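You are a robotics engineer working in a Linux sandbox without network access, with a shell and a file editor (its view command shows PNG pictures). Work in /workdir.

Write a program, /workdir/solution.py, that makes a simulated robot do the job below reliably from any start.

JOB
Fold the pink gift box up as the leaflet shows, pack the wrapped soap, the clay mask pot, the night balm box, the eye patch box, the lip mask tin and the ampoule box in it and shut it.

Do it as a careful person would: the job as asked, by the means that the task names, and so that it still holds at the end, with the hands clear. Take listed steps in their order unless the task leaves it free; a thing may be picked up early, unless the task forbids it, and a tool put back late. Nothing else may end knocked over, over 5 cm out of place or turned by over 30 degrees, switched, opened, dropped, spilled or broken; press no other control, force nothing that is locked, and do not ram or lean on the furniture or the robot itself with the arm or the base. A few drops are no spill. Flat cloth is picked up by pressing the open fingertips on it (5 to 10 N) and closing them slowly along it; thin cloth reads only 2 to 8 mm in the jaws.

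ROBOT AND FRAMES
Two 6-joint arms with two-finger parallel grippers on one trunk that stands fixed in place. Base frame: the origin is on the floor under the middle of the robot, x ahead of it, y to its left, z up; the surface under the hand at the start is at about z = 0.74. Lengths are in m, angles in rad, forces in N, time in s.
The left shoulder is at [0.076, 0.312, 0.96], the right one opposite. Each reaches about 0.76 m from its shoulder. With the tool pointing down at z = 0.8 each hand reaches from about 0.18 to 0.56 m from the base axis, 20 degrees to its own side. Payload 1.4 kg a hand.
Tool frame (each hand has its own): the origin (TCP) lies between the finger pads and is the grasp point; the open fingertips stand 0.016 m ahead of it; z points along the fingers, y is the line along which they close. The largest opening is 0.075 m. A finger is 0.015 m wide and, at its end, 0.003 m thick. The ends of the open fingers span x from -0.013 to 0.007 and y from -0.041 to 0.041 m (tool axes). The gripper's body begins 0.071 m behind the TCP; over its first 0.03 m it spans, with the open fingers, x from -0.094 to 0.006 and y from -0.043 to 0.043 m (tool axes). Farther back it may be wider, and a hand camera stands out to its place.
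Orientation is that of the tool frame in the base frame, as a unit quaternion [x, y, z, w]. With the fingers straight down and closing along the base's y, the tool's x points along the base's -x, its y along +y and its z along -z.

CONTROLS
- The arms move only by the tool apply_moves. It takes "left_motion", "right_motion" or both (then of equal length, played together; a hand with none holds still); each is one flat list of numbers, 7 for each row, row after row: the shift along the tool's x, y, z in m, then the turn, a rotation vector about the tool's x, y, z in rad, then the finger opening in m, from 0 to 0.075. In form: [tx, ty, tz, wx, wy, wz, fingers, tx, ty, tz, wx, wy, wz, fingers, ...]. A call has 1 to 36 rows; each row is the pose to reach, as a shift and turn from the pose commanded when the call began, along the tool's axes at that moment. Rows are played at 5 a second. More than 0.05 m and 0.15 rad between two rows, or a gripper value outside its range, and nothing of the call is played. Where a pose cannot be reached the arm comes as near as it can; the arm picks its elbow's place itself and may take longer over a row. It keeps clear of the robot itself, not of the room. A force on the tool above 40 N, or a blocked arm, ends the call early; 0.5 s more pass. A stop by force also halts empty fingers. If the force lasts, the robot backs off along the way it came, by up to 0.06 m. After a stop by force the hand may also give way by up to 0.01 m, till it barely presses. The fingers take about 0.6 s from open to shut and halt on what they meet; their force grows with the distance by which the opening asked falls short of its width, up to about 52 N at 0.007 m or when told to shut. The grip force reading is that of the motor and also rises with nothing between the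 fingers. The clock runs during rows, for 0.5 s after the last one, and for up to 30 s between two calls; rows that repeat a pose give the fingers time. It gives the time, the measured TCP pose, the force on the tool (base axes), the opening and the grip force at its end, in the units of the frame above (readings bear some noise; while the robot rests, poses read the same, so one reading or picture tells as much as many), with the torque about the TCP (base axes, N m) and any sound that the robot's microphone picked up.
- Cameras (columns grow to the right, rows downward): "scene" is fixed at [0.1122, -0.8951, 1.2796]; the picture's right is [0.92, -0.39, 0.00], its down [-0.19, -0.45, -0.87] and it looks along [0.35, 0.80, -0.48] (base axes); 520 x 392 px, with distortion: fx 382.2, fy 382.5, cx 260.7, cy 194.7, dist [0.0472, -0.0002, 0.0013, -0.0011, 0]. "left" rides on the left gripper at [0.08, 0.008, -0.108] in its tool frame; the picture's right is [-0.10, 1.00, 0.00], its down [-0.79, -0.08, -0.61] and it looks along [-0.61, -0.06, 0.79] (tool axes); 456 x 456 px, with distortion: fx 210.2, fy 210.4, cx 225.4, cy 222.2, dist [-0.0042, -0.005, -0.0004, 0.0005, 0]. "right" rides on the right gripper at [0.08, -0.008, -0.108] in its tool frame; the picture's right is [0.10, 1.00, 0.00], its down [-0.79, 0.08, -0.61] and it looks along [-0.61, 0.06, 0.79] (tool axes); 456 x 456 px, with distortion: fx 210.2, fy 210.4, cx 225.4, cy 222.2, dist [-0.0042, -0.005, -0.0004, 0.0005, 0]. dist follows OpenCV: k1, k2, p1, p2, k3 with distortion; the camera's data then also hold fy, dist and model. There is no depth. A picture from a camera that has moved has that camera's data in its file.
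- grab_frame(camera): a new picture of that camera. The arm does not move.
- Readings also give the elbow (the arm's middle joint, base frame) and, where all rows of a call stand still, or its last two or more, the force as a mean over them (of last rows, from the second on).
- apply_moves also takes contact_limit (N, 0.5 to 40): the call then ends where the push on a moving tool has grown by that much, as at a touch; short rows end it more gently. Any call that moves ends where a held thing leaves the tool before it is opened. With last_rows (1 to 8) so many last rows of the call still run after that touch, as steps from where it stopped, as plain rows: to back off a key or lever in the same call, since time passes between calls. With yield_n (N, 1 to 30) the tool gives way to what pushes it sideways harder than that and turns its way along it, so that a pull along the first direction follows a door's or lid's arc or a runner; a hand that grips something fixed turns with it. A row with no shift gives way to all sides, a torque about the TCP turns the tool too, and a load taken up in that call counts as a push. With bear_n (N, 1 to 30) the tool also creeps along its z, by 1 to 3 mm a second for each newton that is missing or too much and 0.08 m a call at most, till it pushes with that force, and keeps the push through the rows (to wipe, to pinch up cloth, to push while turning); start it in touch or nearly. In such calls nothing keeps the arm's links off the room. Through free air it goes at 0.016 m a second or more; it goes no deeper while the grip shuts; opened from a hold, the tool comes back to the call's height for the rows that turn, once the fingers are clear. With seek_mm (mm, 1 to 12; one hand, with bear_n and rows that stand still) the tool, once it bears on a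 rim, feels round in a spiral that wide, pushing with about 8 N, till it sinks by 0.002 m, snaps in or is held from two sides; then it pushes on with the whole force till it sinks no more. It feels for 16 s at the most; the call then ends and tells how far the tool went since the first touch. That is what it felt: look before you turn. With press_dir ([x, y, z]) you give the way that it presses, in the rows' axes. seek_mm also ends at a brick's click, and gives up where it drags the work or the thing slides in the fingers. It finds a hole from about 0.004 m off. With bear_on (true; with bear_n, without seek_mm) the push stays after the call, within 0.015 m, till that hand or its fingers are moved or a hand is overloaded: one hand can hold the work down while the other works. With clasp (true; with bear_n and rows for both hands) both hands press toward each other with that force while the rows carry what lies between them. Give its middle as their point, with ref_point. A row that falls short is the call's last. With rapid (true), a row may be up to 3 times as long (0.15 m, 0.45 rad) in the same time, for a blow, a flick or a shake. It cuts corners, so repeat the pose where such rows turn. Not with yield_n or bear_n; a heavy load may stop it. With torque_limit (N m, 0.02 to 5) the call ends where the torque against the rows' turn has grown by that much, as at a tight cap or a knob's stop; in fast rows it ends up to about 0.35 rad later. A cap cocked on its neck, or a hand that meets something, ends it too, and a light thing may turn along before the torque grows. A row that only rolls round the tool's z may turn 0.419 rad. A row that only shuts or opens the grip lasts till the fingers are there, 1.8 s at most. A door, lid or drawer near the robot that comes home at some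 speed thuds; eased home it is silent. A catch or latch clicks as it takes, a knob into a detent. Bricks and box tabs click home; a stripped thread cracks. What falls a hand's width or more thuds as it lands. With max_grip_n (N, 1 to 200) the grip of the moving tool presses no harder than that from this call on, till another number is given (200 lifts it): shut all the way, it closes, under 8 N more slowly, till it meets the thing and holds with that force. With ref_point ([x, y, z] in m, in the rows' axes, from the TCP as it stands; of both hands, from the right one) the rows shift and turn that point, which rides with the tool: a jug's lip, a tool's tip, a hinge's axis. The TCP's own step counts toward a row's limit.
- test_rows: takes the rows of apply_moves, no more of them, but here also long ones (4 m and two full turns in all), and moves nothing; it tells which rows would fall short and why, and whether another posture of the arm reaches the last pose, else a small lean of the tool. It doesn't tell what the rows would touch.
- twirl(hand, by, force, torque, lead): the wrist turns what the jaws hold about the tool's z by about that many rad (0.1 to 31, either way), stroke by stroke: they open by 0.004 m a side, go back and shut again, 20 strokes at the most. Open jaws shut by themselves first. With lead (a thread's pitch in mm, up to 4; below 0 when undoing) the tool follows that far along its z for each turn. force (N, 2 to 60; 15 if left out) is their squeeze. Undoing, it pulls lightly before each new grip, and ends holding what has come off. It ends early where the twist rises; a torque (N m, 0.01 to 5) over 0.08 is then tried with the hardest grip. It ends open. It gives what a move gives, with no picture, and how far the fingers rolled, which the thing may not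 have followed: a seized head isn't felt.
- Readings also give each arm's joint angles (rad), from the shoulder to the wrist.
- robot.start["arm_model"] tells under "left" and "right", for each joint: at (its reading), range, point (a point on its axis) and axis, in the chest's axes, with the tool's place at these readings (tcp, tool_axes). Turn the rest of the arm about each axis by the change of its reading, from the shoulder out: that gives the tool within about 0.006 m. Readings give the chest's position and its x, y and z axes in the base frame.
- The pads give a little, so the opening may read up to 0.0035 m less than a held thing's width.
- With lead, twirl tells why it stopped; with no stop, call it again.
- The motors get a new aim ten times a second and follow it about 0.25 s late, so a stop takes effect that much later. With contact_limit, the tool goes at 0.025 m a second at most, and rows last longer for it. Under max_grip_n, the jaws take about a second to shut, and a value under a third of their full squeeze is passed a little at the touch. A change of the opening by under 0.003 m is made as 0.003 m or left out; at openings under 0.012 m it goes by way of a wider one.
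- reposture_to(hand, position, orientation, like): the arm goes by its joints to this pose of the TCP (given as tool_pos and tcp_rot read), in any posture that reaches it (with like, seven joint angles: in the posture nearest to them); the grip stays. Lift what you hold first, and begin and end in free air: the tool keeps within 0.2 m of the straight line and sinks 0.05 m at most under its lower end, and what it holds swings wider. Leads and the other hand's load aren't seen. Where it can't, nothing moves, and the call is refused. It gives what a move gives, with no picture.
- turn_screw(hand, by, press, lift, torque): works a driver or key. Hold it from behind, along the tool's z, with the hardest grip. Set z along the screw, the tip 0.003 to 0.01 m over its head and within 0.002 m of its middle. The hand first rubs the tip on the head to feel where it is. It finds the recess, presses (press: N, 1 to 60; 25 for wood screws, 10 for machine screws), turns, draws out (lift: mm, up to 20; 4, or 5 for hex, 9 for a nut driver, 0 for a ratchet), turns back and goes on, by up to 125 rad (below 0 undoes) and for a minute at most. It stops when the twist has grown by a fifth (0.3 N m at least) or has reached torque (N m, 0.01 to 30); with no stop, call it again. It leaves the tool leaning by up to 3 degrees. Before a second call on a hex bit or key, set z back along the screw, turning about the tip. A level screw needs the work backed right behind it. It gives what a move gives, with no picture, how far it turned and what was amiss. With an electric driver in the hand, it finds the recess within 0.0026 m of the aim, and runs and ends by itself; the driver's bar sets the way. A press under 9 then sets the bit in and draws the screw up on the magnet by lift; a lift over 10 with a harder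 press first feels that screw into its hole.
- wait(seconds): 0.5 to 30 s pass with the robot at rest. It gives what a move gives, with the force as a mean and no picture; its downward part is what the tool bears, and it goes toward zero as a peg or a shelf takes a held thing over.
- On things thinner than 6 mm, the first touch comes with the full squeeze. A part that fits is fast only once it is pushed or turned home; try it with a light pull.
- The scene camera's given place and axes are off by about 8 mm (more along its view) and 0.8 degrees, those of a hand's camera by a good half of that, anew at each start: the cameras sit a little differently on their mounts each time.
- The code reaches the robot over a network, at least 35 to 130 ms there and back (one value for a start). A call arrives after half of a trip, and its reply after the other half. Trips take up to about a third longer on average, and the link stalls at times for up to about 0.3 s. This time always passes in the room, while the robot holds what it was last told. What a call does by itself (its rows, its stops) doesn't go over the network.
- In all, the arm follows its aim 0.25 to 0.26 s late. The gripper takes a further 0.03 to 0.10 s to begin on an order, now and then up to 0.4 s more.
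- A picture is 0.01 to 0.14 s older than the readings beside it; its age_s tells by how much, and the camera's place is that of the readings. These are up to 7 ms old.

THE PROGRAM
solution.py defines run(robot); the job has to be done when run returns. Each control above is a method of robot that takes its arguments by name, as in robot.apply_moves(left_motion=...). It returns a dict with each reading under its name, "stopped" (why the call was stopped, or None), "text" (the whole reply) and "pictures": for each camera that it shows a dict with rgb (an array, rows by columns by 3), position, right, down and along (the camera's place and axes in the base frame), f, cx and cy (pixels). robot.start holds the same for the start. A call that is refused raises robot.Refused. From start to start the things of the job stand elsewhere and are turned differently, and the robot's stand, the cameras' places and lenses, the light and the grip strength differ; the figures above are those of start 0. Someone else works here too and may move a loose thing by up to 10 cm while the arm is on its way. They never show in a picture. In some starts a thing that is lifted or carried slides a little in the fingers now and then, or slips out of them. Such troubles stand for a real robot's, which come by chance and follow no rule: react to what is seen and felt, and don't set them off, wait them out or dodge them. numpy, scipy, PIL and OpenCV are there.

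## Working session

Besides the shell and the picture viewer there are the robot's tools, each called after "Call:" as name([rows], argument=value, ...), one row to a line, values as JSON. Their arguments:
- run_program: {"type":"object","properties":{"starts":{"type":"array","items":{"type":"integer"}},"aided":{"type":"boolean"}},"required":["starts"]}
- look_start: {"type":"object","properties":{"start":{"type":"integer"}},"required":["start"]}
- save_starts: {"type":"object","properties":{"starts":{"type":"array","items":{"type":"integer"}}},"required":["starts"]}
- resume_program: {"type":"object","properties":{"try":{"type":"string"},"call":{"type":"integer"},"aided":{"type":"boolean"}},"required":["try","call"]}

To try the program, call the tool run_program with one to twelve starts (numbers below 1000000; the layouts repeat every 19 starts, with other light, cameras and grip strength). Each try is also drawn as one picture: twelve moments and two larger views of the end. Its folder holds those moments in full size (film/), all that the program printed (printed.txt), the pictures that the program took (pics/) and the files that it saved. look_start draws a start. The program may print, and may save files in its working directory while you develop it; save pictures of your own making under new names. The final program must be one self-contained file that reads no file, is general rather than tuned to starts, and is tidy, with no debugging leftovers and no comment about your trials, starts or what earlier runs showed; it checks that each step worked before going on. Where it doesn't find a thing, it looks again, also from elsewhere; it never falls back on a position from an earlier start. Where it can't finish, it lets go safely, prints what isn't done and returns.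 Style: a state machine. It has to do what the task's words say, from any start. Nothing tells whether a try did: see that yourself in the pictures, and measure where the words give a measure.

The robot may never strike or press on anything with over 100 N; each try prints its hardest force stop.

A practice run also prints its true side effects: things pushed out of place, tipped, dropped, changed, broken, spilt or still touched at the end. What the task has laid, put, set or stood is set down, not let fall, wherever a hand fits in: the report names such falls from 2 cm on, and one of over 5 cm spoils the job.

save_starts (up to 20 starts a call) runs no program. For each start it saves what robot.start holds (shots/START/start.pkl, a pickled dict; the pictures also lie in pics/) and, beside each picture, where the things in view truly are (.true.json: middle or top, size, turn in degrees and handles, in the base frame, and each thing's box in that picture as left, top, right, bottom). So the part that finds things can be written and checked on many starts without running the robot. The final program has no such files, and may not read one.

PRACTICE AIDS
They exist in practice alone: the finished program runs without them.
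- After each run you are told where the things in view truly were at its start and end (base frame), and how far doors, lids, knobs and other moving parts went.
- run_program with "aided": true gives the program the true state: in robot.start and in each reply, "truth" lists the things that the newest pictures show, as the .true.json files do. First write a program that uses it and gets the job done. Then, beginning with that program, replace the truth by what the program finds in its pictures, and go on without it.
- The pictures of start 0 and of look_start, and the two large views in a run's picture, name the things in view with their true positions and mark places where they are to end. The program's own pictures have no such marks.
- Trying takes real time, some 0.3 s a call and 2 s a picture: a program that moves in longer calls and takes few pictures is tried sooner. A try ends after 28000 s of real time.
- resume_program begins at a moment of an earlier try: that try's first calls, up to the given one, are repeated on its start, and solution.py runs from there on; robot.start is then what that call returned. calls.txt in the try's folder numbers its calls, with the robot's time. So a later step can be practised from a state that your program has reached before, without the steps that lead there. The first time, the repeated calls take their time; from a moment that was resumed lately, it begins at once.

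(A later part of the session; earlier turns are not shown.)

```bash
cd /workdir; sed -n '/^class Hoist/,$p' dev/p8_wall.py; tail -30 runs/077_start11/log.txt | cut -c1-200
```

```text
class Hoist(Stroke):
    """The fingers pinch a wing, which turns between them, and raise the lid and the back wall."""
    watched, outcomes = (0.0, -0.08), [choices(5.0, back=(0, 70), lid=(-10, 20))]

    def __init__(self, box, wing, pitch, last):
        self.box, self.wing, sign = box, wing, PANELS[wing].out[0]
        self.first, self.last = raised(box, "back"), last
        self.spot = [sign * 0.1235, -0.2405, 0.0]
        self.axes = (box.frame()[:3, :3] @ turn([0, 1, 0], sign * (math.pi / 2 - box.folds[wing]))
                     @ upright(-90, pitch))

    def pose(self, back, lift=0.0):
        T = self.box.folded({"back": math.radians(back)}).frames()[self.wing]
        return tool_at(carry(T, self.spot) + lift * UP, self.axes, [0.001, 0.0, 0.009])

    def hover(self):
        return self.pose(self.first, 0.07), 0.04

    def poses(self):
        return [self.hover()[0], self.pose(self.first), self.pose(40, 0.055), self.pose(self.last)]

    def play(self, arm):
        arm.move(self.pose(self.first, 0.03), hold=1)
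        arm.settle()
        arm.move(self.pose(self.first), step=0.015, hold=1)
        arm.move(width=0, hold=2, max_grip_n=4)
        arm.move(*[self.pose(a, 0.005) for a in np.linspace(self.first, self.last, 18)], hold=3)
        arm.move(*[self.pose(a, 0.005) for a in np.linspace(self.last, 40, 9)])
        arm.move(width=0.016, hold=1, max_grip_n=200)
        arm.move(shifted(arm.goal, -0.05 * self.axes[:, 2]))


def hoist_back(rig):
    return perform(rig, Hoist, {(wing, pitch, last): 0.1 * abs(pitch) + 0.25 * (82 - last)
                                for wing in ("far wing", "near wing") for pitch in (0, 12, -12, 22)
                                for last in (82, 72, 62)},
                   rig.holds([("floor", 0.02), ("floor", 0.04)], [{"back": math.radians(78)}]),
                   arms=[rig.right])


class Nudge:
    """The shut fingers lean over the front wall. They back the box, and then push the flap in."""

    def __init__(self, box, side, pitch):
        self.crease, self.side = Crease(box, "front"), side
        self.axes = self.crease.grip(60, side, pitch)

    def at(self, v, z):
        return tool_at(self.crease.point + (v - 0.0745) * self.crease.out + z * UP, self.axes,
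                       [0.0015, self.side * PAD, TIP[2]])

    def on(self, gape, fold, clear=0.0):
        """For the angle by which the lid is still open, and that of the flap."""
        v, z, _ = (0.142 * heading(gape) + 0.029 * heading(gape - fold)
                   + clear * heading(gape - fold + 90) + [-0.0765, 0.052, 0.0])
        return self.at(v, z)

    def poses(self):
        return [self.at(0.078, 0.035), self.at(0.12, 0.1), self.on(30, 48, 0.04), self.at(0.061, 0.06)]


class Shut(Stroke):
    """The shut fingers get behind the lid's end and carry it over. Then they go astride its hinge:
    one backs the back wall, and the other lowers the lid while the other hand pushes the flap in."""
    LEAN = 35
    watched = (0.0, -0.03)
    outcomes = [choices(5.0, back=(20, 90), lid=(0, 95)), choices(5.0, flap=(10, 95))]

    def __init__(self, box, side, pitch):
        self.crease, self.side, self.pitch = Crease(box, "back"), side, pitch
        self.back, self.first = raised(box, "back"), raised(box, "back") + raised(box, "lid")

    def behind(self, slant, clear=0.0):
        """For an angle of the lid over the table behind the box."""
        back = np.interp(slant, [self.first, max(98, self.first + 20)], [self.back, 90])
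        edge = self.crease.at(0.052, back) + 0.142 * self.crease.way(slant)
        depth, along = np.interp(slant, [60, 100], [0.012, 0.025]), max(slant, 90 - self.LEAN)
        return tool_at(edge - depth * self.crease.way(along)
                       + (0.003 + clear) * self.crease.way(along - 90),
                       self.crease.grip(90 - self.LEAN, self.side, self.pitch))

    def astride(self, gape, ahead=0.048, lean=38, width=0.06):
        """For the angle by which the lid is still open, with the front fingertip on it."""
        point = (self.crease.point - ahead * self.crease.out
                 + (0.0528 + ahead * math.tan(math.radians(gape))) * UP)
        return tool_at(point, self.crease.grip(90 - lean, self.side, self.pitch),
                       [0.0015, self.side * width / 2, TIP[2]]), width

    def hover(self):
        T = self.behind(self.first, 0.022)
        return shifted(T, -0.07 * T[:3, 2]), 0.0

    def poses(self):
        return [self.hover()[0], self.behind(self.first, 0.022), self.behind(max(self.first, 100)),
                self.astride(34, 0.092, 24, 0)[0], *(self.astride(gape)[0] for gape in (55, 30, -10))]

    def play(self, arm, aid):
        rig, other = arm.rig, arm.other
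        backing, away = Nudge(rig.box, *aid.kind).poses()[:2]
        rig.join(other, away, 0.0)
        other.move(shifted(backing, -0.012 * self.crease.out), step=0.02, hold=1)
        other.settle(0.002)
        other.move(backing, step=0.006)
        arm.move(self.behind(self.first, 0.022), step=0.025, hold=1)
        arm.settle(0.003)
        slants = np.arange(self.first, max(135, self.first + 1), 4)
        arm.move(*map(self.behind, slants[:max(1, (slants < 122).sum())]))
        other.move(away, step=0.02)
        arm.move(*map(self.behind, slants[slants >= 122]))
        arm.move(self.astride(34, 0.092, 24, 0), self.astride(30, 0.044, 22, OPEN),
                 self.astride(30, 0.044, 38, OPEN), self.astride(30), step=0.008, hold=1)
        rig.estimate.assume("back", math.radians(89), 0.04)
        rig.estimate.assume("lid", math.radians(58), 0.1)
        rig.estimate.loosen(0.15, "flap")
        other.move(Nudge(rig.box, *aid.kind).on(30, 48, 0.04), step=0.025, hold=1)
        for _ in range(2):
            rig.glance(other)
            self.crease = Crease(rig.box, "back")
            arm.move(self.astride(30), hold=1)
            arm.settle()
        self.close(arm, Nudge(rig.box, *aid.kind))

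    def close(self, arm, nudge):
        other = arm.other
        other.move(nudge.on(30, 48, 0.02), hold=1)
        other.settle()
        other.move(*[nudge.on(30, fold) for fold in (55, 70, 85, 97)], step=0.008, hold=1)
        other.settle()
        for gape, z in ((24, 0.079), (18, 0.068), (13, 0.06)):
            arm.move(self.astride(gape))
            other.move(nudge.at(0.061, z), step=0.008, hold=1)
            other.settle(0.002)
        arm.move(self.astride(6), hold=1)
        other.move(nudge.at(0.09, 0.075), nudge.at(0.12, 0.1), step=0.015)
        free = arm.get("force")[2]
        for gape in (0, -5, -10, -15):
            arm.move(self.astride(gape), step=0.004, hold=1)
            if arm.get("force")[2] > max(free, 3) + 6:
                break
        arm.move(self.astride(0, width=0.07), self.astride(55, width=0.07), step=0.015)


def shut_lid(rig):
    kinds = {(side, pitch): 0.1 * abs(pitch) for side in (1, -1) for pitch in (0, -15, -28)}
    nudges = [Way(rig.left, Nudge(rig.model, side, pitch).poses(), 0.1 * abs(pitch),
                  kind=(side, pitch), beside=slice(-2, None))
              for side in (1, -1) for pitch in (0, 15, -15, 28, -28)]
    return perform(rig, Shut, kinds, aids=nudges, arms=[rig.right])
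    self.take_turn()
    ~~~~~~~~~~~~~~^^
  File "solution.py", line 2779, in _take_turn
    snap(job); D.tag=job.waiting[0][1]; say('TURN',D.tag,job.turns,f"t={job.rig.reading['time']:.0f}"); before=D.prints; _turn(job)
                                                                                                                         ~~~~~^^^^^
  File "solution.py", line 2636, in take_turn
    if getattr(self, state)():
       ~~~~~~~~~~~~~~~~~~~~^^
  File "solution.py", line 2713, in shut
    return self.angle("back") + self.angle("lid") > 172 or self.need(shut_lid(self.rig))
                                                                     ~~~~~~~~^^^^^^^^^^
  File "solution.py", line 2270, in shut_lid
    return perform(rig, Shut, kinds, aids=nudges, arms=[rig.right])
  File "solution.py", line 2789, in _perform
    t=time.time(); ok=_perform0(rig,told,kinds,*a,**k)
                      ~~~~~~~~~^^^^^^^^^^^^^^^^^^^^^^^
  File "solution.py", line 1598, in perform
    team = rig.station(ways, groups, stroke.footing, 1.5 * unrest)
  File "solution.py", line 1392, in station
    self.slide(goal)
    ~~~~~~~~~~^^^^^^
  File "solution.py", line 2795, in _logged_slide
    say('SLIDE','by %.0f %.0f %.0f'%tuple((goal-rig.estimate.mean[:3])*[1000,1000,57.3]),'haul' if rig.handles() else 'drag'); _slide(rig,goal)
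                                                                                                                               ~~~~~~^^^^^^^^^^
  File "solution.py", line 1514, in slide
    count, way = max(zip(counts, ways), key=lambda item: (item[0], -item[1].price(path[0])))
                 ~~~^^^^^^^^^^^^^^^^^^^^^^^^^^^^^^^^^^^^^^^^^^^^^^^^^^^^^^^^^^^^^^^^^^^^^^^^
ValueError: max() iterable argument is empty

#1022 FIN t=1558 [454 -107 0 y-16 t0] near=89 far=91 front=90 top=87 inner=92 back=82 lid=54 flap=26 nw=93 nbe=89
```

```bash
cd /workdir; cat dev/p7_fold.py
```

```text
# ---------------------------------------------------------------- strokes

PAD = 0.003                             # thickness of a fingertip
SQUEEZE = 10.0                          # N with which it holds the edge
PRESS = 19.0                            # N with which the claw stands on the card
PULL = 5.0                              # N with which it draws the edge towards the crease


def raised(box, name):
    """The angle at which a panel's edge stands over its crease."""
    return math.degrees(box.folds[name] + (box.folds["top"] if name == "inner" else 0))


def edge_crease(box, name, between_ears):
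    """A panel's crease, at the place where a hand takes its edge."""
    return Crease(box, name, between_ears if name == "inner"
                  else -0.015 * PANELS[name].axis[1] * ("wing" in name))


def kinds_of(leans, pitches):
    """Ways to hold a hand at a crease and what speaks against them: its side, lean and pitch."""
    return {(side, lean, pitch): 0.2 * abs(lean - leans[0]) + 0.1 * abs(pitch)
            for side in (1, -1) for lean in leans for pitch in pitches}


class Stroke:
    """A hand's work on the box. hover gives the pose and the opening from which it begins, poses
    its farthest poses, and play does it. Afterwards the box is looked at from over the watched
    point, where each group of outcomes lists the ways that some creases may stand."""
    footing = [(0.0, 0.0, 0.0)]         # points that have to be over the table
    elbow = 0.0
    watched, outcomes = (0.0, 0.0), ()

    def expect(self, name, low, high):
        """The stroke leaves a crease between two angles."""
        panel = PANELS[name]
        self.watched = panel.hinge[:2] * [0.33, 0.85]
        self.outcomes = [choices(3.0, **{name: (low, high)})]


def perform(rig, plan, kinds, pins=None, aids=None, arms=None):
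    """Make the best of some kinds of a stroke that plan gives for a box and a kind. Meanwhile the
    other hand holds the box down by one of the pins, and helps by one of the aids, if any are
    given. It tells whether there was room for that."""
    strokes = {kind: plan(rig.model, *kind) for kind in kinds}
    ways = [Way(arm, stroke.poses(), kinds[kind], kind=kind, elbow=stroke.elbow)
            for kind, stroke in strokes.items() for arm in arms or rig.arms.values()]
    groups, stroke = [group for group in (pins, aids) if group is not None], strokes[ways[0].kind]
    deed = (type(stroke).__name__, *stroke.outcomes[0][0])
    unrest = max(rig.tries[deed] - 1, 0)
    for way in itertools.chain(ways, *groups):          # what keeps failing is tried in other ways
        way.cost += min(2 * unrest, 8) * rig.dice.random()
    team = rig.station(ways, groups, stroke.footing, 1.5 * unrest)
    rig.tries[deed] += 2                                # a stroke that breaks off counts double
    if not team:
        return False
    way, *helps = team
    arm, stroke = way.arm, plan(rig.box, *way.kind)
    rig.unseen = arm, stroke
    if pins:
        rig.pin(helps[0], 15.0)
        rig.join(arm, *stroke.hover())
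    else:
        rig.clear_for(arm, rig.place @ way.poses)
        rig.reach(arm, *stroke.hover())
    rig.glance(arm)
    plan(rig.box, *way.kind).play(arm, *helps[1 if pins else 0:])
    if pins:
        rig.unpin(helps[0])
    rig.tries[deed] -= 1
    return True


class Claw(Stroke):
    """The hand as a claw for a panel that lies flat: one fingertip stands on the card inside the
    crease, and the other takes the panel's edge by friction and brings it up as the hand rolls."""

    def __init__(self, box, name, side, pitch, roll, elbow):
        self.crease = edge_crease(box, name, side * (0.025 + 0.001 * pitch))
        self.side, self.pitch, self.roll, self.elbow = side, pitch, roll, elbow
        self.inset, self.flat = OPEN - self.crease.length - 0.009, raised(box, name) < 5
        self.footing = [self.crease.at(-0.03, 0), self.crease.at(self.crease.length + 0.015, 0)]
        self.rims = box.rims(*[panel for panel in PANELS if {name, panel} <= {*lineage(panel)}
                               or panel in lineage(name)])
        self.expect(name, 0, raised(box, name) + 40)

    def sole(self, width, share):
        """A point between the inner fingertip (share 0) and the outer one (1), tool frame."""
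        return np.array([0.0015 - 0.0055 * np.sign(self.pitch),
                         self.side * (width / 2 + PAD) * (1 - 2 * share), 0.016])

    def pose(self, roll, width=OPEN, share=0.0, place=None):
        if place is None:
            place = self.crease.at(-self.inset - PAD, 0)
        return tool_at(place, self.crease.grip(90 + roll, self.side, self.pitch),
                       self.sole(width, share))

    def hover(self):
        return shifted(self.pose(0), 0.07 * UP), OPEN

    def poses(self):
        return [self.pose(0), self.hover()[0], self.pose(self.roll, 0.06)]

    def fits(self, roll):
        """Whether the hand keeps clear of the other panels."""
        return not touches([self.pose(0), self.pose(roll, 0.06)], 0.07, self.rims, 0.005)

    def press(self, arm, rolls, share, opening=None, force=PRESS, pull=0.0, **options):
        """Roll about the point that the hand stands on, wherever that has got to."""
        now = arm.get("gripper_width")
        place = carry(arm.tool(), self.sole(now, share))
        arm.move(*[arm.pressing(self.pose(roll, opening or now, share, place), place,
                                force * UP + pull * min(roll / 25, 1) * (self.crease.out + 0.5 * UP))
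                   for roll in rolls], turn_step=0.149, **options)
        arm.keep(None, force)

    def bite(self, arm):
        """Close till the fingers stall on the edge."""
        for over in (-0.002, -0.006, -0.01):
            arm.move(width=self.inset + self.crease.length + over, hold=2, max_grip_n=25)
            if arm.get("grip_force") > 9:
                break

    def play(self, arm):
        last = max(r for r in range(self.roll, 49)
                   if r == self.roll or self.fits(r) and arm.reaches(self.pose(r, 0.06)))
        inward = unit((arm.kin.base - self.crease.point) * [1, 1, 0])
        roll = (-1.0 if self.flat else 1.7) + inward @ self.crease.out      # the arm gives way
        arm.touch(self.pose(roll))
        arm.trim = np.zeros(3)
        self.press(arm, [roll], 0.4 * self.flat)
        arm.feel(self.sole(OPEN, 0), TABLE + CARD)
        self.bite(arm)
        self.press(arm, [roll + 6], 0, width=self.crease.length - 0.002, max_grip_n=SQUEEZE)
        self.press(arm, np.linspace(roll + 6, last, 7)[1:], 0, pull=PULL)
        down = arm.tool()[:3, 2]
        roll = math.degrees(math.atan2(down @ self.crease.out, -down[2]))
        arm.width = arm.get("gripper_width")
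        self.press(arm, [roll], 0, OPEN, 8, width=OPEN, max_grip_n=200)
        arm.trim, place = np.zeros(3), carry(arm.tool(), self.sole(OPEN, 0))
        arm.move(self.pose(roll, place=place + 0.012 * UP), self.pose(0, place=place + 0.08 * UP),
                 step=0.02)


def claw_up(rig, name):
    """Bring a flat panel's edge off the table, with as long a roll as there is room for."""
    return perform(rig, lambda box, *kind: Claw(box, name, *kind),
                   {(side, pitch, roll, elbow): cost + (pitch < 0) + 6 * (side < 0)
                    for roll, elbow, cost in ((40, 1.15, 0), (31, 1.05, 3), (26, 0.85, 9))
                    for pitch in (8, -8) for side in (1, -1)
                    if Claw(rig.model, name, side, pitch, roll, elbow).fits(roll) or roll < 30},
                   arms=[rig.right])


class Pinch(Stroke):
    """The hand holds a panel by its faces, over its edge, and swings it about the crease."""
    LIFT = 0.005                        # the crease is held a little off the table

    def __init__(self, box, name, side, pitch, last):
        self.crease, self.angle = edge_crease(box, name, 0.0), raised(box, name)
        self.side, self.pitch, self.last = side, pitch, last
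        self.first = float(np.clip(52 + self.angle, 55, max(self.angle, 80)))
        edge = self.crease.at(self.crease.length, self.angle)
        room = (edge[2] - TABLE - 0.003) / self.crease.way(self.first)[2]
        self.depth = min(room - 0.006 * abs(math.sin(math.radians(pitch))), 0.02)
        self.footing = [self.crease.at(-0.02, 0)]
        self.expect(name, 0, 100)

    def pose(self, angle, lift=0.0, aside=0.0):
        """With the panel's edge between the fingers, at an angle of the panel."""
        R = self.crease.grip(max(angle, self.first), self.side, self.pitch)
        edge = self.crease.at(self.crease.length, angle) + lift * UP
        return tool_at(edge - self.depth * self.crease.way(max(angle, self.first))
                       + aside * R[:, 1] * self.side, R)

    def approach(self):
        """Over the edge and round it, with the outer finger just clear of it."""
        T = self.pose(self.angle, aside=0.008)
        ends = carry(T, [[x, y, TIP[2]] for x in (-0.004, 0.007) for y in (-0.025, 0.025)])
        T = shifted(T, UP * max(TABLE + 0.003 - ends[:, 2].min(), 0.0))
        return [shifted(T, 0.075 * UP), shifted(T, 0.015 * UP - 0.012 * T[:3, 2]), T]

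    def hover(self):
        return self.approach()[0], 0.044

    def poses(self):
        return self.approach() + [self.pose(a, self.LIFT)
                                  for a in np.linspace(self.first, self.last, 5)]

    def play(self, arm):
        _, near, T = self.approach()
        arm.move(near, hold=1)
        arm.settle()
        arm.move(T, step=0.01)
        arm.move((self.pose(self.angle), 0.012), step=0.004)
        arm.move(width=0, hold=2, max_grip_n=12)
        angles = np.linspace(self.angle, self.last, int(abs(self.last - self.angle) / 8) + 2)
        arm.move(*[self.pose(a, self.LIFT * min(k / 3, 1)) for k, a in enumerate(angles)][1:],
                 hold=2, max_grip_n=35)
        rest = max(0.53 * self.last + 3, self.first)
        arm.move(*[self.pose(a, 0.5 * self.LIFT) for a in np.linspace(self.last, rest, 8)[1:]])
        arm.move(width=0.04, hold=1, max_grip_n=200)
        arm.move(shifted(arm.goal, 0.04 * self.crease.way(rest)))


def swing_up(rig, name, *lasts):
    """Pinch a panel whose edge is off the table and fold it to the first of some angles that
    there is room for."""
    return perform(rig, lambda box, *kind: Pinch(box, name, *kind),
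                   {(side, pitch, last): 0.2 * abs(pitch) + 5 * k for k, last in enumerate(lasts)
                    for side in (1, -1) for pitch in (0, 15, -15, 28, -28)}, arms=[rig.right])


class Clamp(Stroke):
    """One fingertip stands on the card behind a panel that is up, and the other one lays the
    panel down flat towards it."""
    RADIUS = 0.03                       # of the place where the outer fingertip pushes

    def __init__(self, box, name, side, pitch):
        self.crease, self.side, self.pitch = edge_crease(box, name, 0.0), side, pitch
        self.inset = self.crease.length + 0.007
        self.place = self.crease.at(-self.inset - PAD, 0)
        self.footing = [self.place]
        self.expect(name, 20, 110)

    def pose(self, roll, width, place):
        sole = [0.0015 - 0.0055 * np.sign(self.pitch), self.side * (width / 2 + PAD), TIP[2]]
        return tool_at(place, self.crease.grip(90 + roll, self.side, self.pitch), sole), width

    def at(self, angle, place):
        """With the outer fingertip on the panel at an angle of it."""
        out, up, _ = self.RADIUS * heading(angle) + [self.inset, 0, 0]
        return self.pose(math.degrees(math.atan2(up, out)), math.hypot(out, up), place)

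    def poses(self):
        T = self.pose(7, OPEN, self.place)[0]
        return [shifted(T, 0.014 * self.crease.out + z * UP) for z in (0.08, 0.011)] + [T] + [
            self.at(angle, self.place)[0] for angle in (90, 125, 180)]

    def hover(self):
        return self.poses()[0], OPEN

    def play(self, arm):
        over, beside, T = self.poses()[:3]
        arm.move(beside, step=0.025)
        arm.bear(T, self.place, 10.0)
        place = self.place + (arm.tool()[2, 3] - T[2, 3]) * UP
        rows = [self.pose(20, OPEN, place)] + [self.at(a, place) for a in range(60, 186, 8)]
        path = [(arm.pressing(T, place, 10 * UP), width) for T, width in rows]
        arm.move(*path, hold=4, max_grip_n=200)
        arm.move(*path[::-1])
        arm.lift_off()
        arm.move(over)


def clamp_down(rig, name):
    return perform(rig, lambda box, *kind: Clamp(box, name, *kind),
                   {(side, pitch): 0.1 * abs(pitch) for side in (1, -1)
                    for pitch in (0, 12, -12, 24, -24)}, arms=[rig.right])


class Scoop(Stroke):
    """The pad of one open finger takes a panel's edge, which is off the table, and carries it round
    the crease; past the upright, the fingertip presses the panel down."""

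    def __init__(self, box, name, side, lean, pitch):
        self.crease = edge_crease(box, name, side * (0.012 + 0.0005 * pitch))
        self.side, self.axes = side, self.crease.grip(90 - lean, side, pitch)
        self.first, self.last = raised(box, name), 168 if name == "inner" else 172
        self.depth = min(self.crease.at(self.crease.length, self.first)[2] - TABLE - 0.004, 0.012)
        self.expect(name, 0, 110)
        self.outcomes += [choices(5.0, **{ear: (-25, 10)}) for ear, panel in PANELS.items()
                          if panel.parent == name and abs(box.folds[ear]) < 0.5]

    def pose(self, angle, push=0.0):
        crease = self.crease
        depth = np.interp(angle, [self.first, max(70, self.first + 1)], [self.depth, 0.012])
        return tool_at(crease.at(crease.length, angle) - depth * crease.way(max(angle, 90))
                       - push * crease.out, self.axes, [0.0015, -self.side * OPEN / 2, TIP[2]])

    def approach(self):
        return [shifted(self.pose(self.first, -0.012), z * UP) for z in (0.075, 0.006, 0.0)]

    def hover(self):
        return self.approach()[0], OPEN

    def path(self, last):
        angles = np.linspace(self.first, last, int((last - self.first) / 7) + 2)
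        pushes = np.interp(angles, [30, 60, 120, 160], [0.014, 0.008, 0.006, 0.0])
        return list(map(self.pose, angles, pushes))

    def retreat(self, last):
        """Let the panel come back to where it stays."""
        return [*map(self.pose, np.linspace(last, 88, 9)[1:]), self.pose(88, -0.006),
                shifted(self.pose(88, -0.006), 0.05 * UP)]

    def poses(self):
        return self.approach()[::2] + self.path(self.last)[::-5] + self.retreat(self.last)[-1:]

    def play(self, arm):
        _, near, down = self.approach()
        arm.move(near, step=0.025, hold=1)
        arm.settle()
        arm.move(down, self.path(150)[0], step=0.01, hold=1)
        arm.move(*self.path(150))
        for angle in np.linspace(150, self.last, 6)[1:]:
            arm.move(self.pose(angle))
            if arm.get("force")[2] > 20:
                break
        arm.move(hold=6)
        arm.move(*self.retreat(angle))


def scoop_side(rig, name):
    return perform(rig, lambda box, *kind: Scoop(box, name, *kind), kinds_of((15, 7), (0, 15, -15)),
                   rig.holds(later=[{name: math.radians(a)} for a in (90, 125, 172)]))
```

```bash
cd /workdir; cat dev/seq.sh dev/at.sh dev/pk.sh; for k in 3 6 13; do echo "== $k"; grep -n "TURN shut" runs/077_start$k/log.txt | head -8; done
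```

```text
#!/bin/bash
# seq.sh RUN : one line per start: strokes with the true outcome
python3 - "$1" <<'PY'
import sys,glob,re
for d in sorted(glob.glob('/workdir/runs/'+sys.argv[1]+'*')):
    o=[];cur=None
    for l in open(d+'/log.txt'):
        w=l.split()
        if len(w)<2 or not w[0].startswith('#'): continue
        if w[1]=='STROKE':
            m=re.match(r"\S+ STROKE (\w+) \[(.*?)\]",l); names=[''.join(x[0] for x in n.split()) if ' ' in n else n for n in re.findall(r"'(.*?)'",m[2])]
            if cur is None: cur=(m[1],names); o.append(m[1][:3]+':'+names[0][:4])
        elif w[1]=='LOOK' and cur:
            v=[re.search(r' '+n+r' (\S+)',l) for n in cur[1]]; o[-1]+='='+','.join(x[1].split('/')[-1].strip('?') if x else '0' for x in v)+('!' if w[2]=='BAD' else ''); cur=None
        elif w[1]=='SLIDE': o.append('>')
        elif w[1]=='TURN' and w[3]=='0': o.append(f'|{w[0]} {w[4]}')
        elif w[1]=='PRINT': o.append('<'+w[0]+' '+l.split(': ',1)[-1].strip()[:42]+'>')
        elif w[1] in('CRASH','END','NOROOM'): o.append(' '.join(w[:3]))
        elif w[1]=='SOUND': o.append('~'+w[2][:5])
    r=[]
    for x in o:
        if r and r[-1][0]==x: r[-1][1]+=1
        else: r.append([x,1])
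    print(d.split('/')[-1],' '.join(x+(f'*{n}' if n>1 else '') for x,n in r))
PY
#!/bin/bash
# at.sh RUN FROM TO [regex]: the log between two calls
awk -v a=$2 -v b=$3 '{n=substr($1,2)+0} n>=a&&n<=b' /workdir/runs/$1/log.txt | sed -e 's/np\.\(int\|float\)64//g' -e 's/<perform//; s/<play//; s/ tip / /; s/\[ */[/g; s/  */ /g' -e 's/(the readings.*//' | grep -E "${4:-.}" | cut -c1-${W:-150}
#!/bin/bash
# pk.sh RUN: packing summary
for d in /workdir/runs/$1*; do echo -n "== $(basename $d)"; W=220 /workdir/dev/at.sh $(basename $d) ${2:-0} ${3:-99999} 'SEE|FETCH|PRINT|STOP|SLIDE|CRASH|SOUND|GLANCE BAD|TURN pack 0|TURN shut' | python3 -c "
import sys,re
on=False
for l in sys.stdin:
    l=l.strip(); w=l.split()
    if w[1]=='TURN': on=w[2]=='pack'; continue
    if not on: continue
    if w[1]=='SEE':
        own=re.search(r'\| '+w[3]+r' (\S+) \|',l); print(w[2][0]+':'+(own[1] if own else 'no'),l.split('||')[-1].replace('true uvz','').replace('tilt 0','')[5:] if w[2]=='deliver' else '',end='')
    elif w[1]=='FETCH':
        m=re.match(r'(\S+) FETCH (...).* (left|right) \((\d+), (\d+)\) (.*)',l); print('\n'+m[1],m[2],m[3][0]+m[4],m[6],end=' | ')
    elif w[1]!='STOP': print('<'+l.replace('PRINT pack the goods: ','').replace(' hand was stopped','').replace('the force on the tool passed its limit at','F')[:90]+'>',end=' ')
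"; echo; done
== 3
1258:#1228 TURN shut 0 t=1847
1284:#1253 TURN shut 1 t=1890
1338:#1306 TURN shut 2 t=1985
1380:#1345 TURN shut 3 t=2064
== 6
1165:#1126 TURN shut 0 t=1715
1205:#1164 TURN shut 1 t=1782
1227:#1184 TURN shut 2 t=1822
1261:#1215 TURN shut 3 t=1878
== 13
995:#951 TURN shut 0 t=1504
1054:#1009 TURN shut 1 t=1585
1095:#1050 TURN shut 2 t=1656
1137:#1090 TURN shut 3 t=1722
1179:#1130 TURN shut 4 t=1788
```

```bash
cd /workdir; W=190 dev/at.sh 077_start3 1228 1400 'TURN|LOOK|GLANCE|PRINT|STOP|SLIDE|SOUND|STROKE|FIN'; echo; W=190 dev/at.sh 077_start6 1126 1400 'TURN|LOOK|GLANCE|PRINT|STOP|SLIDE|SOUND|STROKE|FIN'; echo;  W=190 dev/at.sh 077_start13 951 1400 'TURN|LOOK|GLANCE|PRINT|STOP|SLIDE|SOUND|STROKE|FIN'
```

```text
#1228 TURN pack 7 t=1847
#1228 TURN shut 0 t=1847
#1228 STROKE Shut ['back', 'lid'] (1, -28)
#1233 GLANCE good True 0.52 at 0.334 -0.134 16 err [0.3 3.7 -0.6] near 94/91 far 93/92? front 89/90? top 90/88? inner 85/91? back 29/27 lid -3/-1 flap 41/47 nw 94/91 fw 91/90 nfe 89/90? ffe 
#1233 STROKE Shut ['back', 'lid'] (1, -28)
#1246 GLANCE BAD False 0.47 at 0.334 -0.134 16 err [0.3 1.7 -0.6] near 94/91 far 93/92 front 89/90? top 90/88 inner 85/91? back 89/90 lid 58/67 flap 41/47 nw 94/91 fw 91/90 nfe 89/90? ffe 83
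#1246 PRINT shut the lid: the box isn't where it was
#1253 TURN shut 1 t=1890
#1258 LOOK BAD False 0.49 at 0.334 -0.134 16 err [-17.7 -29.3 1.4] near 94/91 far 93/92? front 89/90? top 90/88? inner 85/91? back 34/26 lid 86/82 flap 29/47 nw 94/92 fw 91/91 nfe 89/90? ffe
#1258 LOOK BAD False 0.52 at 0.334 -0.134 16 err [-17.7 -29.3 1.4] near 94/91 far 93/92? front 89/90? top 90/88? inner 85/91? back 34/26 lid 86/82 flap 29/47 nw 94/92 fw 91/91 nfe 89/90? ffe
#1263 LOOK BAD False 0.34 at 0.334 -0.134 16 err [-16.7 -30.3 2.4] near 94/91 far 93/92? front 89/90? top 90/88 inner 85/91? back 67/4 lid 38/96 flap 15/47 nw 94/92 fw 91/94? nfe 89/90? ffe 
#1263 LOOK BAD False 0.43 at 0.334 -0.134 16 err [-16.7 -30.3 2.4] near 94/91 far 93/92? front 89/90? top 90/88 inner 85/91? back 71/4 lid 29/96 flap 10/47 nw 94/92 fw 91/94? nfe 89/90? ffe 
#1268 LOOK BAD False 0.48 at 0.371 -0.115 38 err [19.9 -11.9 24. ] near 94/91 far 93/92? front 89/90? top 90/88? inner 85/91? back 48/20 lid 14/51 flap 95/47 nw 94/91 fw 91/94 nfe 89/90? ffe
#1268 LOOK BAD False 0.33 at 0.371 -0.115 38 err [19.9 -11.9 24. ] near 94/91 far 93/92? front 89/90? top 90/88? inner 85/91? back 34/20 lid 52/51 flap 95/47 nw 94/91 fw 91/94 nfe 89/90? ffe
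#1271 LOOK BAD True 0.63 at 0.351 -0.098 14 err [0.4 5.5 -0.2] near 91/91? far 95/92? front 89/90? top 93/88 inner 87/91? back 35/20 lid 30/51 flap 70/47 nw 93/91 fw 90/94 nfe 89/90? ffe 83/
#1271 LOOK BAD True 0.63 at 0.351 -0.098 14 err [0.4 5.6 -0.2] near 91/91? far 95/92? front 89/90? top 93/88 inner 87/91? back 35/20 lid 30/51 flap 70/47 nw 93/91 fw 91/94 nfe 89/90? ffe 83/
#1271 SLIDE by 0 -45 -28 haul
#1282 LOOK good True 0.72 at 0.344 -0.145 -13 err [-0.3 6.3 -0.5] near 93/91 far 93/92 front 89/90 top 93/88 inner 88/91 back 32/20? lid 35/50? flap 66/47? nw 93/91? fw 97/94 nfe 88/90? ffe 
#1282 STROKE Shut ['back', 'lid'] (1, 0)
#1286 GLANCE BAD True 0.65 at 0.346 -0.151 -13 err [1.6 -0.4 -1.1] near 93/91 far 93/92? front 89/90 top 93/88 inner 88/91 back 32/20 lid 35/50 flap 66/47 nw 93/91 fw 97/94? nfe 89/90 ffe 83
#1286 STROKE Shut ['back', 'lid'] (1, 0)
#1299 GLANCE BAD False 0.25 at 0.346 -0.151 -13 err [-14.4 -96.4 -1.1] near 93/91? far 93/92? front 89/90? top 93/88 inner 88/92? back 89/28 lid 58/58 flap 66/47 nw 93/91 fw 97/94 nfe 89/90?
#1299 PRINT shut the lid: the box isn't where it was
#1306 TURN shut 2 t=1985
#1309 LOOK BAD False 0.17 at 0.346 -0.151 -13 err [-17.4 -95.4 -3.1] near 93/91? far 93/91 front 89/90? top 93/88? inner 88/92? back 90/2 lid 29/89 flap 95/47 nw 93/91 fw 97/94 nfe 89/90? ff
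#1309 LOOK BAD False 0.18 at 0.346 -0.151 -13 err [-17.4 -95.4 -3.1] near 93/91? far 93/91 front 89/90? top 93/88? inner 88/92? back 90/2 lid 29/89 flap 95/47 nw 93/91 fw 97/94 nfe 89/90? ff
#1314 LOOK BAD False 0.34 at 0.346 -0.151 -13 err [-17.4 -95.4 -3.1] near 93/91? far 93/91 front 89/90? top 93/88? inner 88/92? back 90/9 lid 62/71 flap 19/48 nw 93/91 fw 97/94 nfe 89/90? ff
#1314 LOOK BAD False 0.35 at 0.346 -0.151 -13 err [-17.4 -95.4 -3.1] near 93/91? far 93/91 front 89/90? top 93/88? inner 88/92? back 90/9 lid 62/71 flap 19/48 nw 93/91 fw 97/94 nfe 89/90? ff
#1317 LOOK BAD False 0.35 at 0.267 -0.064 -136 err [46.3 -8.4 -184.4] near 93/91 far 93/91 front 89/90? top 93/88? inner 88/92? back 81/13 lid 81/64 flap 53/44 nw 93/91 fw 97/94 nfe 89/90? f
#1317 LOOK BAD False 0.35 at 0.267 -0.064 -136 err [46.3 -8.4 -184.4] near 93/91 far 93/91 front 89/90? top 93/88? inner 88/92? back 81/13 lid 81/64 flap 57/44 nw 93/91 fw 97/94 nfe 89/90? f
#1320 LOOK good True 0.55 at 0.247 0.036 7 err [0.5 6.6 -0.4] near 97/91? far 94/91 front 89/90? top 94/88? inner 87/92? back 22/24 lid 70/69 flap 33/35 nw 93/91 fw 98/94 nfe 89/90? ffe 83/9
#1320 LOOK good True 0.56 at 0.246 0.036 7 err [0.1 6.5 -0.4] near 97/91? far 94/91 front 89/90? top 94/88? inner 87/92? back 22/24 lid 70/69 flap 32/35 nw 93/91 fw 98/94 nfe 89/90? ffe 83/9
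#1320 SLIDE by 90 -180 0 haul
#1334 LOOK BAD False 0.50 at 0.337 -0.144 7 err [-0.5 2.6 0.6] near 97/91 far 94/92 front 89/90 top 94/88 inner 87/92 back 22/17? lid 70/52? flap 33/37 nw 93/91 fw 98/94? nfe 89/90? ffe 83/9
#1334 LOOK BAD False 0.50 at 0.337 -0.144 7 err [-0.5 2.6 0.6] near 97/91 far 94/92 front 89/90 top 94/88 inner 87/92 back 22/17? lid 70/52? flap 33/37 nw 93/91 fw 98/94? nfe 89/90? ffe 83/9
#1337 LOOK BAD True 0.53 at 0.334 -0.142 6 err [-2.8 4.6 -0.3] near 94/91 far 93/92 front 89/90 top 93/88 inner 87/92 back 22/17? lid 70/52 flap 33/37 nw 93/91 fw 98/94? nfe 89/90? ffe 83/90
#1337 LOOK BAD True 0.53 at 0.334 -0.142 6 err [-2.8 4.6 -0.3] near 94/91 far 93/92 front 89/90 top 93/88 inner 87/92 back 22/17? lid 70/52 flap 33/37 nw 93/91 fw 98/94? nfe 89/90? ffe 83/90
#1337 STROKE Shut ['back', 'lid'] (1, -15)
#1341 GLANCE BAD False 0.36 at 0.334 -0.142 6 err [-2.8 4.6 -0.3] near 94/91 far 93/92? front 89/90? top 93/88? inner 87/92? back 22/17 lid 70/52 flap 33/37 nw 93/91 fw 98/94 nfe 89/90? ffe 
#1341 PRINT shut the lid: the box isn't where it was
#1345 TURN shut 3 t=2064
#1350 LOOK BAD True 0.75 at 0.342 -0.142 6 err [4.8 4.7 -0.3] near 93/91? far 94/92? front 90/90? top 93/88 inner 87/92? back 14/17 lid 59/52 flap 65/37 nw 94/91 fw 98/94 nfe 89/90? ffe 84/9
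#1350 SLIDE by 30 0 0 haul
#1361 LOOK BAD True 0.72 at 0.370 -0.142 6 err [-0.9 6.1 -0.1] near 94/91? far 94/92 front 89/90 top 93/88 inner 87/92 back 13/17? lid 58/51 flap 66/37 nw 94/91? fw 100/94 nfe 89/90? ffe 84/
#1361 STROKE Shut ['back', 'lid'] (1, -15)
#1366 GLANCE BAD True 0.63 at 0.375 -0.143 5 err [3.8 5.4 -0.7] near 94/91 far 94/92? front 90/90? top 94/88? inner 86/92? back 13/17 lid 57/51 flap 68/37 nw 94/91 fw 99/94 nfe 88/90? ffe 84
#1366 STROKE Shut ['back', 'lid'] (1, -15)
#1370 FIN t=2100 [371 -146 0 y6 t0] near=91 far=92 front=90 top=88 inner=92 lid=51 flap=37 nw=91

#1126 TURN pack 10 t=1715
#1126 TURN shut 0 t=1715
#1126 SLIDE by 0 0 -28 haul
#1140 LOOK good True 0.66 at 0.318 -0.140 -0 err [3.1 4.1 -0.5] near 92/90 far 94/91 front 90/90 top 91/95 inner 81/84 back 26/25 flap 43/48? nw 95/92? fw 89/88? nfe 88/90? ffe 88/90? nbe 90
#1140 LOOK good True 0.66 at 0.318 -0.140 -0 err [3.1 4.1 -0.5] near 92/90 far 94/91 front 90/90 top 91/95 inner 81/84 back 26/25 flap 43/48? nw 95/92? fw 89/88? nfe 88/90? ffe 88/90? nbe 90
#1140 STROKE Shut ['back', 'lid'] (1, 0)
#1144 GLANCE good True 0.63 at 0.318 -0.140 -1 err [2.6 4.2 -0.5] near 92/90 far 94/91? front 90/90? top 90/95? inner 82/84? back 26/25 flap 44/48 nw 95/92 fw 89/88 nfe 88/90? ffe 88/90? nbe
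#1144 STROKE Shut ['back', 'lid'] (1, 0)
#1157 GLANCE BAD False 0.34 at 0.318 -0.140 -1 err [3.6 -57.8 -0.5] near 92/90? far 94/91? front 90/90? top 90/95 inner 82/84? back 89/75 lid 58/18 flap 44/47 nw 95/92 fw 89/87 nfe 88/90? ff
#1157 PRINT shut the lid: the box isn't where it was
#1164 TURN shut 1 t=1782
#1167 LOOK BAD False 0.14 at 0.318 -0.140 -1 err [14.6 -127.8 -20.5] near 92/90 far 94/91? front 90/90? top 90/95? inner 82/84? back 90/6 lid 29/69 flap 53/48 nw 95/92 fw 89/87 nfe 88/90? ff
#1167 LOOK BAD False 0.23 at 0.318 -0.140 -1 err [14.6 -127.8 -20.5] near 92/90 far 94/91? front 90/90? top 90/95? inner 82/84? back 90/6 lid 29/69 flap 53/48 nw 95/92 fw 89/87 nfe 88/90? ff
#1172 LOOK BAD False 0.22 at 0.318 -0.140 -1 err [14.6 -127.8 -20.5] near 92/90 far 94/91? front 90/90? top 90/95? inner 82/84? back 76/20 lid 86/33 flap 19/48 nw 95/92 fw 89/87 nfe 88/90? f
#1172 LOOK BAD False 0.10 at 0.318 -0.140 -1 err [14.6 -127.8 -20.5] near 92/90 far 94/91? front 90/90? top 90/95? inner 82/84? back 90/20 lid 33/33 flap 71/48 nw 95/92 fw 89/87 nfe 88/90? f
#1175 LOOK BAD False 0.09 at 0.338 -0.056 -48 err [36.5 -45.1 -68.1] near 92/90 far 94/91? front 90/90? top 90/95? inner 82/84? back 67/17 lid 38/31 flap 48/47 nw 95/92 fw 89/87 nfe 88/90? f
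#1175 LOOK BAD False 0.14 at 0.338 -0.056 -48 err [36.5 -45.1 -68.1] near 92/90 far 94/91? front 90/90? top 90/95? inner 82/84? back 76/17 lid 29/31 flap 34/47 nw 95/92 fw 89/87 nfe 88/90? f
#1180 LOOK BAD False 0.15 at 0.316 -0.041 95 err [10.9 -31.5 75.1] near 92/90 far 94/91? front 90/90? top 90/95? inner 82/84? back 90/17 lid 76/31 flap 15/47 nw 95/92 fw 89/87 nfe 88/90? ffe
#1180 LOOK BAD False 0.15 at 0.316 -0.041 95 err [10.9 -31.5 75.1] near 92/90 far 94/91? front 90/90? top 90/95? inner 82/84? back 90/17 lid 33/31 flap 86/47 nw 95/92 fw 89/87 nfe 88/90? ffe
#1180 PRINT shut the lid: the box isn't seen as expected
#1184 TURN shut 2 t=1822
#1187 LOOK BAD True 0.59 at 0.259 0.008 44 err [-0. 2.6 -0.4] near 90/90 far 91/91? front 88/90? top 89/95? inner 82/84? back 19/20 lid 61/58 flap 15/37 nw 95/92 fw 89/87 nfe 88/90? ffe 88/9
#1187 LOOK BAD False 0.38 at 0.316 -0.041 95 err [55.9 -48.5 51.1] near 92/90 far 94/91? front 90/90? top 90/95? inner 82/84? back 53/20 lid 29/58 flap 10/37 nw 95/92 fw 89/87 nfe 88/90? ffe
#1187 SLIDE by 60 -90 -41 haul
#1201 LOOK BAD False 0.51 at 0.319 -0.082 2 err [-0.7 -9.8 -0.6] near 90/90 far 91/92? front 88/90 top 89/95 inner 82/84 back 19/18 lid 61/32? flap 15/38 nw 95/92 fw 89/87? nfe 88/90? ffe 88
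#1201 LOOK BAD False 0.50 at 0.319 -0.082 2 err [-0.7 -9.8 -0.6] near 90/90 far 91/92? front 88/90 top 89/95 inner 82/84 back 19/18 lid 61/32? flap 15/38 nw 95/92 fw 89/87? nfe 88/90? ffe 88
#1204 LOOK BAD False 0.52 at 0.319 -0.082 2 err [-0.7 -9.8 -0.6] near 90/90 far 91/92 front 88/90 top 89/95 inner 82/84 back 19/18? lid 61/32? flap 15/38 nw 95/92? fw 89/87? nfe 88/90? ffe 8
#1204 LOOK BAD False 0.52 at 0.319 -0.082 2 err [-0.7 -9.8 -0.6] near 90/90 far 91/92 front 88/90 top 89/95 inner 82/84 back 19/18? lid 61/32? flap 15/38 nw 95/92? fw 89/87? nfe 88/90? ffe 8
#1207 LOOK BAD True 0.53 at 0.322 -0.072 2 err [1.7 0.1 -0.5] near 91/90 far 93/92? front 88/90 top 93/95 inner 86/84 back 20/18 lid 60/32? flap 13/38 nw 95/92 fw 101/87? nfe 88/90? ffe 88/9
#1207 LOOK BAD True 0.53 at 0.322 -0.072 2 err [1.7 0.1 -0.5] near 91/90 far 93/92? front 88/90 top 93/95 inner 86/84 back 20/18 lid 60/32? flap 13/38 nw 95/92 fw 101/87? nfe 88/90? ffe 88/9
#1207 STROKE Shut ['back', 'lid'] (1, 0)
#1211 GLANCE BAD False 0.31 at 0.322 -0.072 2 err [1.7 0.1 -0.5] near 91/90 far 93/92? front 88/90? top 93/95? inner 86/84? back 20/18 lid 60/32 flap 13/38 nw 95/92 fw 101/87 nfe 88/90? ffe 
#1211 PRINT shut the lid: the box isn't where it was
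#1215 TURN shut 3 t=1878
#1220 LOOK BAD True 0.71 at 0.325 -0.066 3 err [4.8 6.4 0.1] near 92/90 far 95/92? front 90/90? top 95/95 inner 87/84? back 16/18 lid 36/32 flap 24/38 nw 93/92 fw 95/87? nfe 88/90? ffe 88/90
#1220 SLIDE by 30 0 -14 haul
#1231 LOOK good True 0.75 at 0.349 -0.072 -9 err [2.8 3.1 -0.8] near 92/90 far 93/92 front 90/90 top 94/95 inner 87/84 back 15/18 lid 36/32? flap 24/38? nw 93/92? fw 94/87? nfe 88/90? ffe 88
#1231 STROKE Shut ['back', 'lid'] (1, 0)
#1236 GLANCE BAD True 0.61 at 0.351 -0.072 -9 err [4.3 2.6 -0.6] near 92/90 far 94/92? front 90/90? top 92/95? inner 89/84? back 15/18 lid 35/32 flap 27/38 nw 93/92 fw 94/87 nfe 88/90? ffe 8
#1236 STROKE Shut ['back', 'lid'] (1, 0)
#1249 GLANCE BAD False 0.24 at 0.351 -0.072 -9 err [-18.7 -86.4 5.4] near 92/90? far 94/92? front 90/90? top 92/95 inner 89/85? back 89/44 lid 58/44 flap 27/38 nw 93/92 fw 94/82 nfe 88/90? f
#1249 PRINT shut the lid: the box isn't where it was
#1256 FIN t=1940 [370 16 0 y-14 t0] top=95 back=20 lid=33 flap=38 nw=92 fw=82 nfe=90

#951 TURN pack 17 t=1504
#951 TURN shut 0 t=1504
#951 SLIDE by 30 0 0 haul
#963 LOOK good True 0.62 at 0.408 -0.090 -15 err [4.5 1.2 -0.4] near 92/91 far 93/91 front 86/90 top 70/87 inner 110/92 back 25/25? flap 31/29 nw 97/94? fw 94/92? nfe 86/90 ffe 87/90? nbe 92
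#963 LOOK good True 0.62 at 0.408 -0.090 -15 err [4.5 1.1 -0.4] near 92/91 far 93/91 front 86/90 top 70/87 inner 110/92 back 25/25? flap 31/29 nw 97/94? fw 94/92? nfe 86/90 ffe 87/90? nbe 92
#963 STROKE Shut ['back', 'lid'] (1, 0)
#967 GLANCE good True 0.62 at 0.407 -0.090 -15 err [3.7 0.9 -0.4] near 92/91 far 93/91? front 86/90? top 72/87? inner 108/92? back 25/25 flap 30/29 nw 97/94 fw 93/92 nfe 86/90? ffe 87/90? nb
#967 STROKE Shut ['back', 'lid'] (1, 0)
#981 GLANCE good True 0.79 at 0.405 -0.081 -12 err [-0. -1.7 -0.8] near 92/91? far 93/91? front 87/90? top 72/87 inner 109/92? back 89/90 lid 54/52 flap 18/20 nw 97/94 fw 94/92 nfe 87/90? ff
#985 GLANCE good True 0.82 at 0.405 -0.073 -11 err [0.3 -1.1 -0.4] near 93/91? far 93/91? front 87/90? top 72/87 inner 109/92? back 89/90 lid 54/51 flap 18/23 nw 97/94 fw 93/92 nfe 87/90? ff
#1009 TURN shut 1 t=1585
#1014 LOOK good True 0.79 at 0.403 -0.047 -8 err [2.7 2.7 -0.9] near 92/91 far 93/91 front 89/90? top 72/87? inner 108/92? back 54/52 lid 47/49 flap 62/60 nw 95/94 fw 93/92 nfe 87/90? ffe 87
#1014 SLIDE by 0 -45 0 haul
#1026 LOOK good True 0.69 at 0.408 -0.090 -7 err [4.2 3.7 -0.4] near 93/91 far 94/91? front 89/90 top 72/87 inner 108/92 back 53/50? lid 46/48 flap 62/60 nw 94/94 fw 96/92? nfe 88/90? ffe 87
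#1026 STROKE Shut ['back', 'lid'] (1, 0)
#1030 GLANCE good True 0.77 at 0.406 -0.094 -7 err [2.2 0.4 -0.2] near 93/91? far 94/91 front 89/90? top 73/87? inner 108/92? back 53/50 lid 46/48 flap 58/60 nw 94/94 fw 96/92 nfe 88/90? ffe
#1030 STROKE Shut ['back', 'lid'] (1, 0)
#1043 GLANCE BAD False 0.24 at 0.406 -0.094 -7 err [-8.8 -78.6 -2.2] near 93/91? far 94/91? front 89/90? top 73/87 inner 108/92? back 89/51 lid 58/49 flap 58/60 nw 94/94 fw 96/92 nfe 88/90? 
#1043 PRINT shut the lid: the box isn't where it was
#1050 TURN shut 2 t=1656
#1053 LOOK BAD True 0.53 at 0.409 -0.054 -6 err [-5.8 -38.9 -0.8] near 89/91 far 94/91? front 91/90? top 74/87? inner 108/92? back 55/53 lid 54/50 flap 55/60 nw 96/94 fw 96/92 nfe 88/90? ffe
#1053 LOOK BAD True 0.67 at 0.418 -0.023 -5 err [3.3 -7.6 -0.1] near 90/91 far 94/91? front 91/90? top 74/87? inner 108/92? back 65/53 lid 37/50 flap 71/60 nw 95/94 fw 96/92 nfe 88/90? ffe 8
#1053 SLIDE by 30 -45 0 haul
#1066 LOOK BAD True 0.61 at 0.455 -0.056 -4 err [3.7 3. -0.4] near 91/90 far 95/91? front 88/90 top 75/87 inner 108/92 back 63/50? lid 34/48 flap 73/60 nw 93/94 fw 97/92? nfe 86/90 ffe 87/90
#1066 LOOK BAD True 0.61 at 0.455 -0.056 -4 err [3.7 3.3 -0.4] near 90/90 far 95/91? front 89/90 top 74/87 inner 108/92 back 63/50? lid 34/48 flap 73/60 nw 93/94 fw 97/92? nfe 88/90 ffe 88/9
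#1066 STROKE Shut ['back', 'lid'] (1, -15)
#1070 GLANCE BAD True 0.60 at 0.453 -0.067 -4 err [1.7 -7.9 0.3] near 91/90 far 95/91? front 88/90? top 76/87? inner 111/92? back 62/50 lid 35/48 flap 66/60 nw 94/94 fw 97/92 nfe 86/90? ffe 
#1070 STROKE Shut ['back', 'lid'] (1, -15)
#1083 GLANCE BAD False 0.28 at 0.453 -0.067 -4 err [-12.3 -80.9 1.3] near 91/90? far 95/91? front 88/90? top 76/87 inner 111/92? back 89/51 lid 58/49 flap 66/60 nw 94/93 fw 97/91 nfe 86/90? 
#1083 PRINT shut the lid: the box isn't where it was
#1090 TURN shut 3 t=1722
#1093 LOOK BAD True 0.57 at 0.462 -0.025 -6 err [-3.3 -39.5 -1.1] near 88/90 far 95/91? front 91/90? top 77/87? inner 111/92? back 82/51 lid 14/49 flap 88/60 nw 93/93 fw 97/91 nfe 86/90? ffe
#1093 LOOK good True 0.75 at 0.469 0.015 -6 err [4.1 1.5 -0.9] near 90/90 far 95/91? front 89/90? top 76/87? inner 111/92? back 51/51 lid 51/49 flap 55/60 nw 93/93 fw 97/91 nfe 86/90? ffe 87
#1093 SLIDE by -90 -90 0 haul
#1106 LOOK good True 0.64 at 0.384 -0.073 -5 err [3.4 3.9 0.2] near 91/90 far 94/91? front 89/90 top 76/87 inner 111/92 back 51/50? lid 50/48 flap 55/60 nw 94/93 fw 97/91? nfe 86/90? ffe 87/
#1106 LOOK good True 0.64 at 0.384 -0.073 -5 err [3.4 3.9 0.2] near 91/90 far 94/91? front 89/90 top 76/87 inner 111/92 back 51/50? lid 50/48 flap 55/60 nw 94/93 fw 97/91? nfe 86/90? ffe 87/
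#1106 STROKE Shut ['back', 'lid'] (1, -15)
#1110 GLANCE good True 0.74 at 0.384 -0.074 -5 err [3.1 2.7 0.1] near 91/90 far 94/91? front 89/90? top 76/87? inner 110/92? back 50/50 lid 49/48 flap 57/60 nw 94/93 fw 95/91 nfe 87/90? ffe 
#1110 STROKE Shut ['back', 'lid'] (1, -15)
#1123 GLANCE BAD False 0.18 at 0.384 -0.074 -5 err [-12.9 -82.3 -0.9] near 91/90? far 94/91? front 89/90? top 76/87 inner 110/92? back 89/51 lid 58/49 flap 57/61 nw 94/93 fw 95/91 nfe 87/90?
#1123 PRINT shut the lid: the box isn't where it was
#1130 TURN shut 4 t=1788
#1133 LOOK BAD False 0.51 at 0.384 -0.074 -5 err [-12.9 -82.3 -0.9] near 91/90 far 94/91? front 89/90? top 76/87? inner 110/92? back 90/52 lid 14/49 flap 76/61 nw 94/93 fw 95/91 nfe 87/90? f
#1133 LOOK good True 0.86 at 0.400 0.012 -4 err [3.3 3.6 -0.1] near 90/90 far 94/91? front 90/90? top 77/87? inner 110/92? back 52/52 lid 52/49 flap 56/61 nw 94/93 fw 95/91 nfe 87/90? ffe 87
#1133 SLIDE by -30 -90 0 haul
#1144 LOOK good True 0.62 at 0.373 -0.074 -3 err [4. 2.8 -0.2] near 92/91 far 94/91? front 89/90 top 76/87 inner 110/92 back 51/50? lid 50/48 flap 55/61 nw 94/93 fw 98/91? nfe 87/90? ffe 87/
#1144 LOOK good True 0.62 at 0.373 -0.074 -3 err [4.1 2.8 -0.2] near 92/91 far 94/91? front 89/90 top 76/87 inner 110/92 back 51/50? lid 50/48 flap 55/61 nw 94/93 fw 98/91? nfe 87/90? ffe 87
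#1144 STROKE Shut ['back', 'lid'] (1, 0)
#1148 GLANCE good True 0.74 at 0.372 -0.076 -3 err [3.2 0.7 -0.2] near 93/91? far 93/91 front 89/90? top 76/87? inner 110/92? back 51/50 lid 49/48 flap 56/61 nw 94/93 fw 96/91 nfe 87/90? ffe
#1148 STROKE Shut ['back', 'lid'] (1, 0)
#1162 GLANCE BAD False 0.15 at 0.372 -0.076 -3 err [-0.8 -82.3 -5.2] near 93/91? far 93/91? front 89/90? top 76/87 inner 110/92? back 89/51 lid 58/49 flap 56/61 nw 94/93 fw 96/91 nfe 87/90? 
#1162 PRINT shut the lid: the box isn't where it was
#1169 FIN t=1852 [373 8 0 y2 t0] front=90 top=87 inner=92 back=51 lid=49 flap=61 nw=93 nbe=93
```

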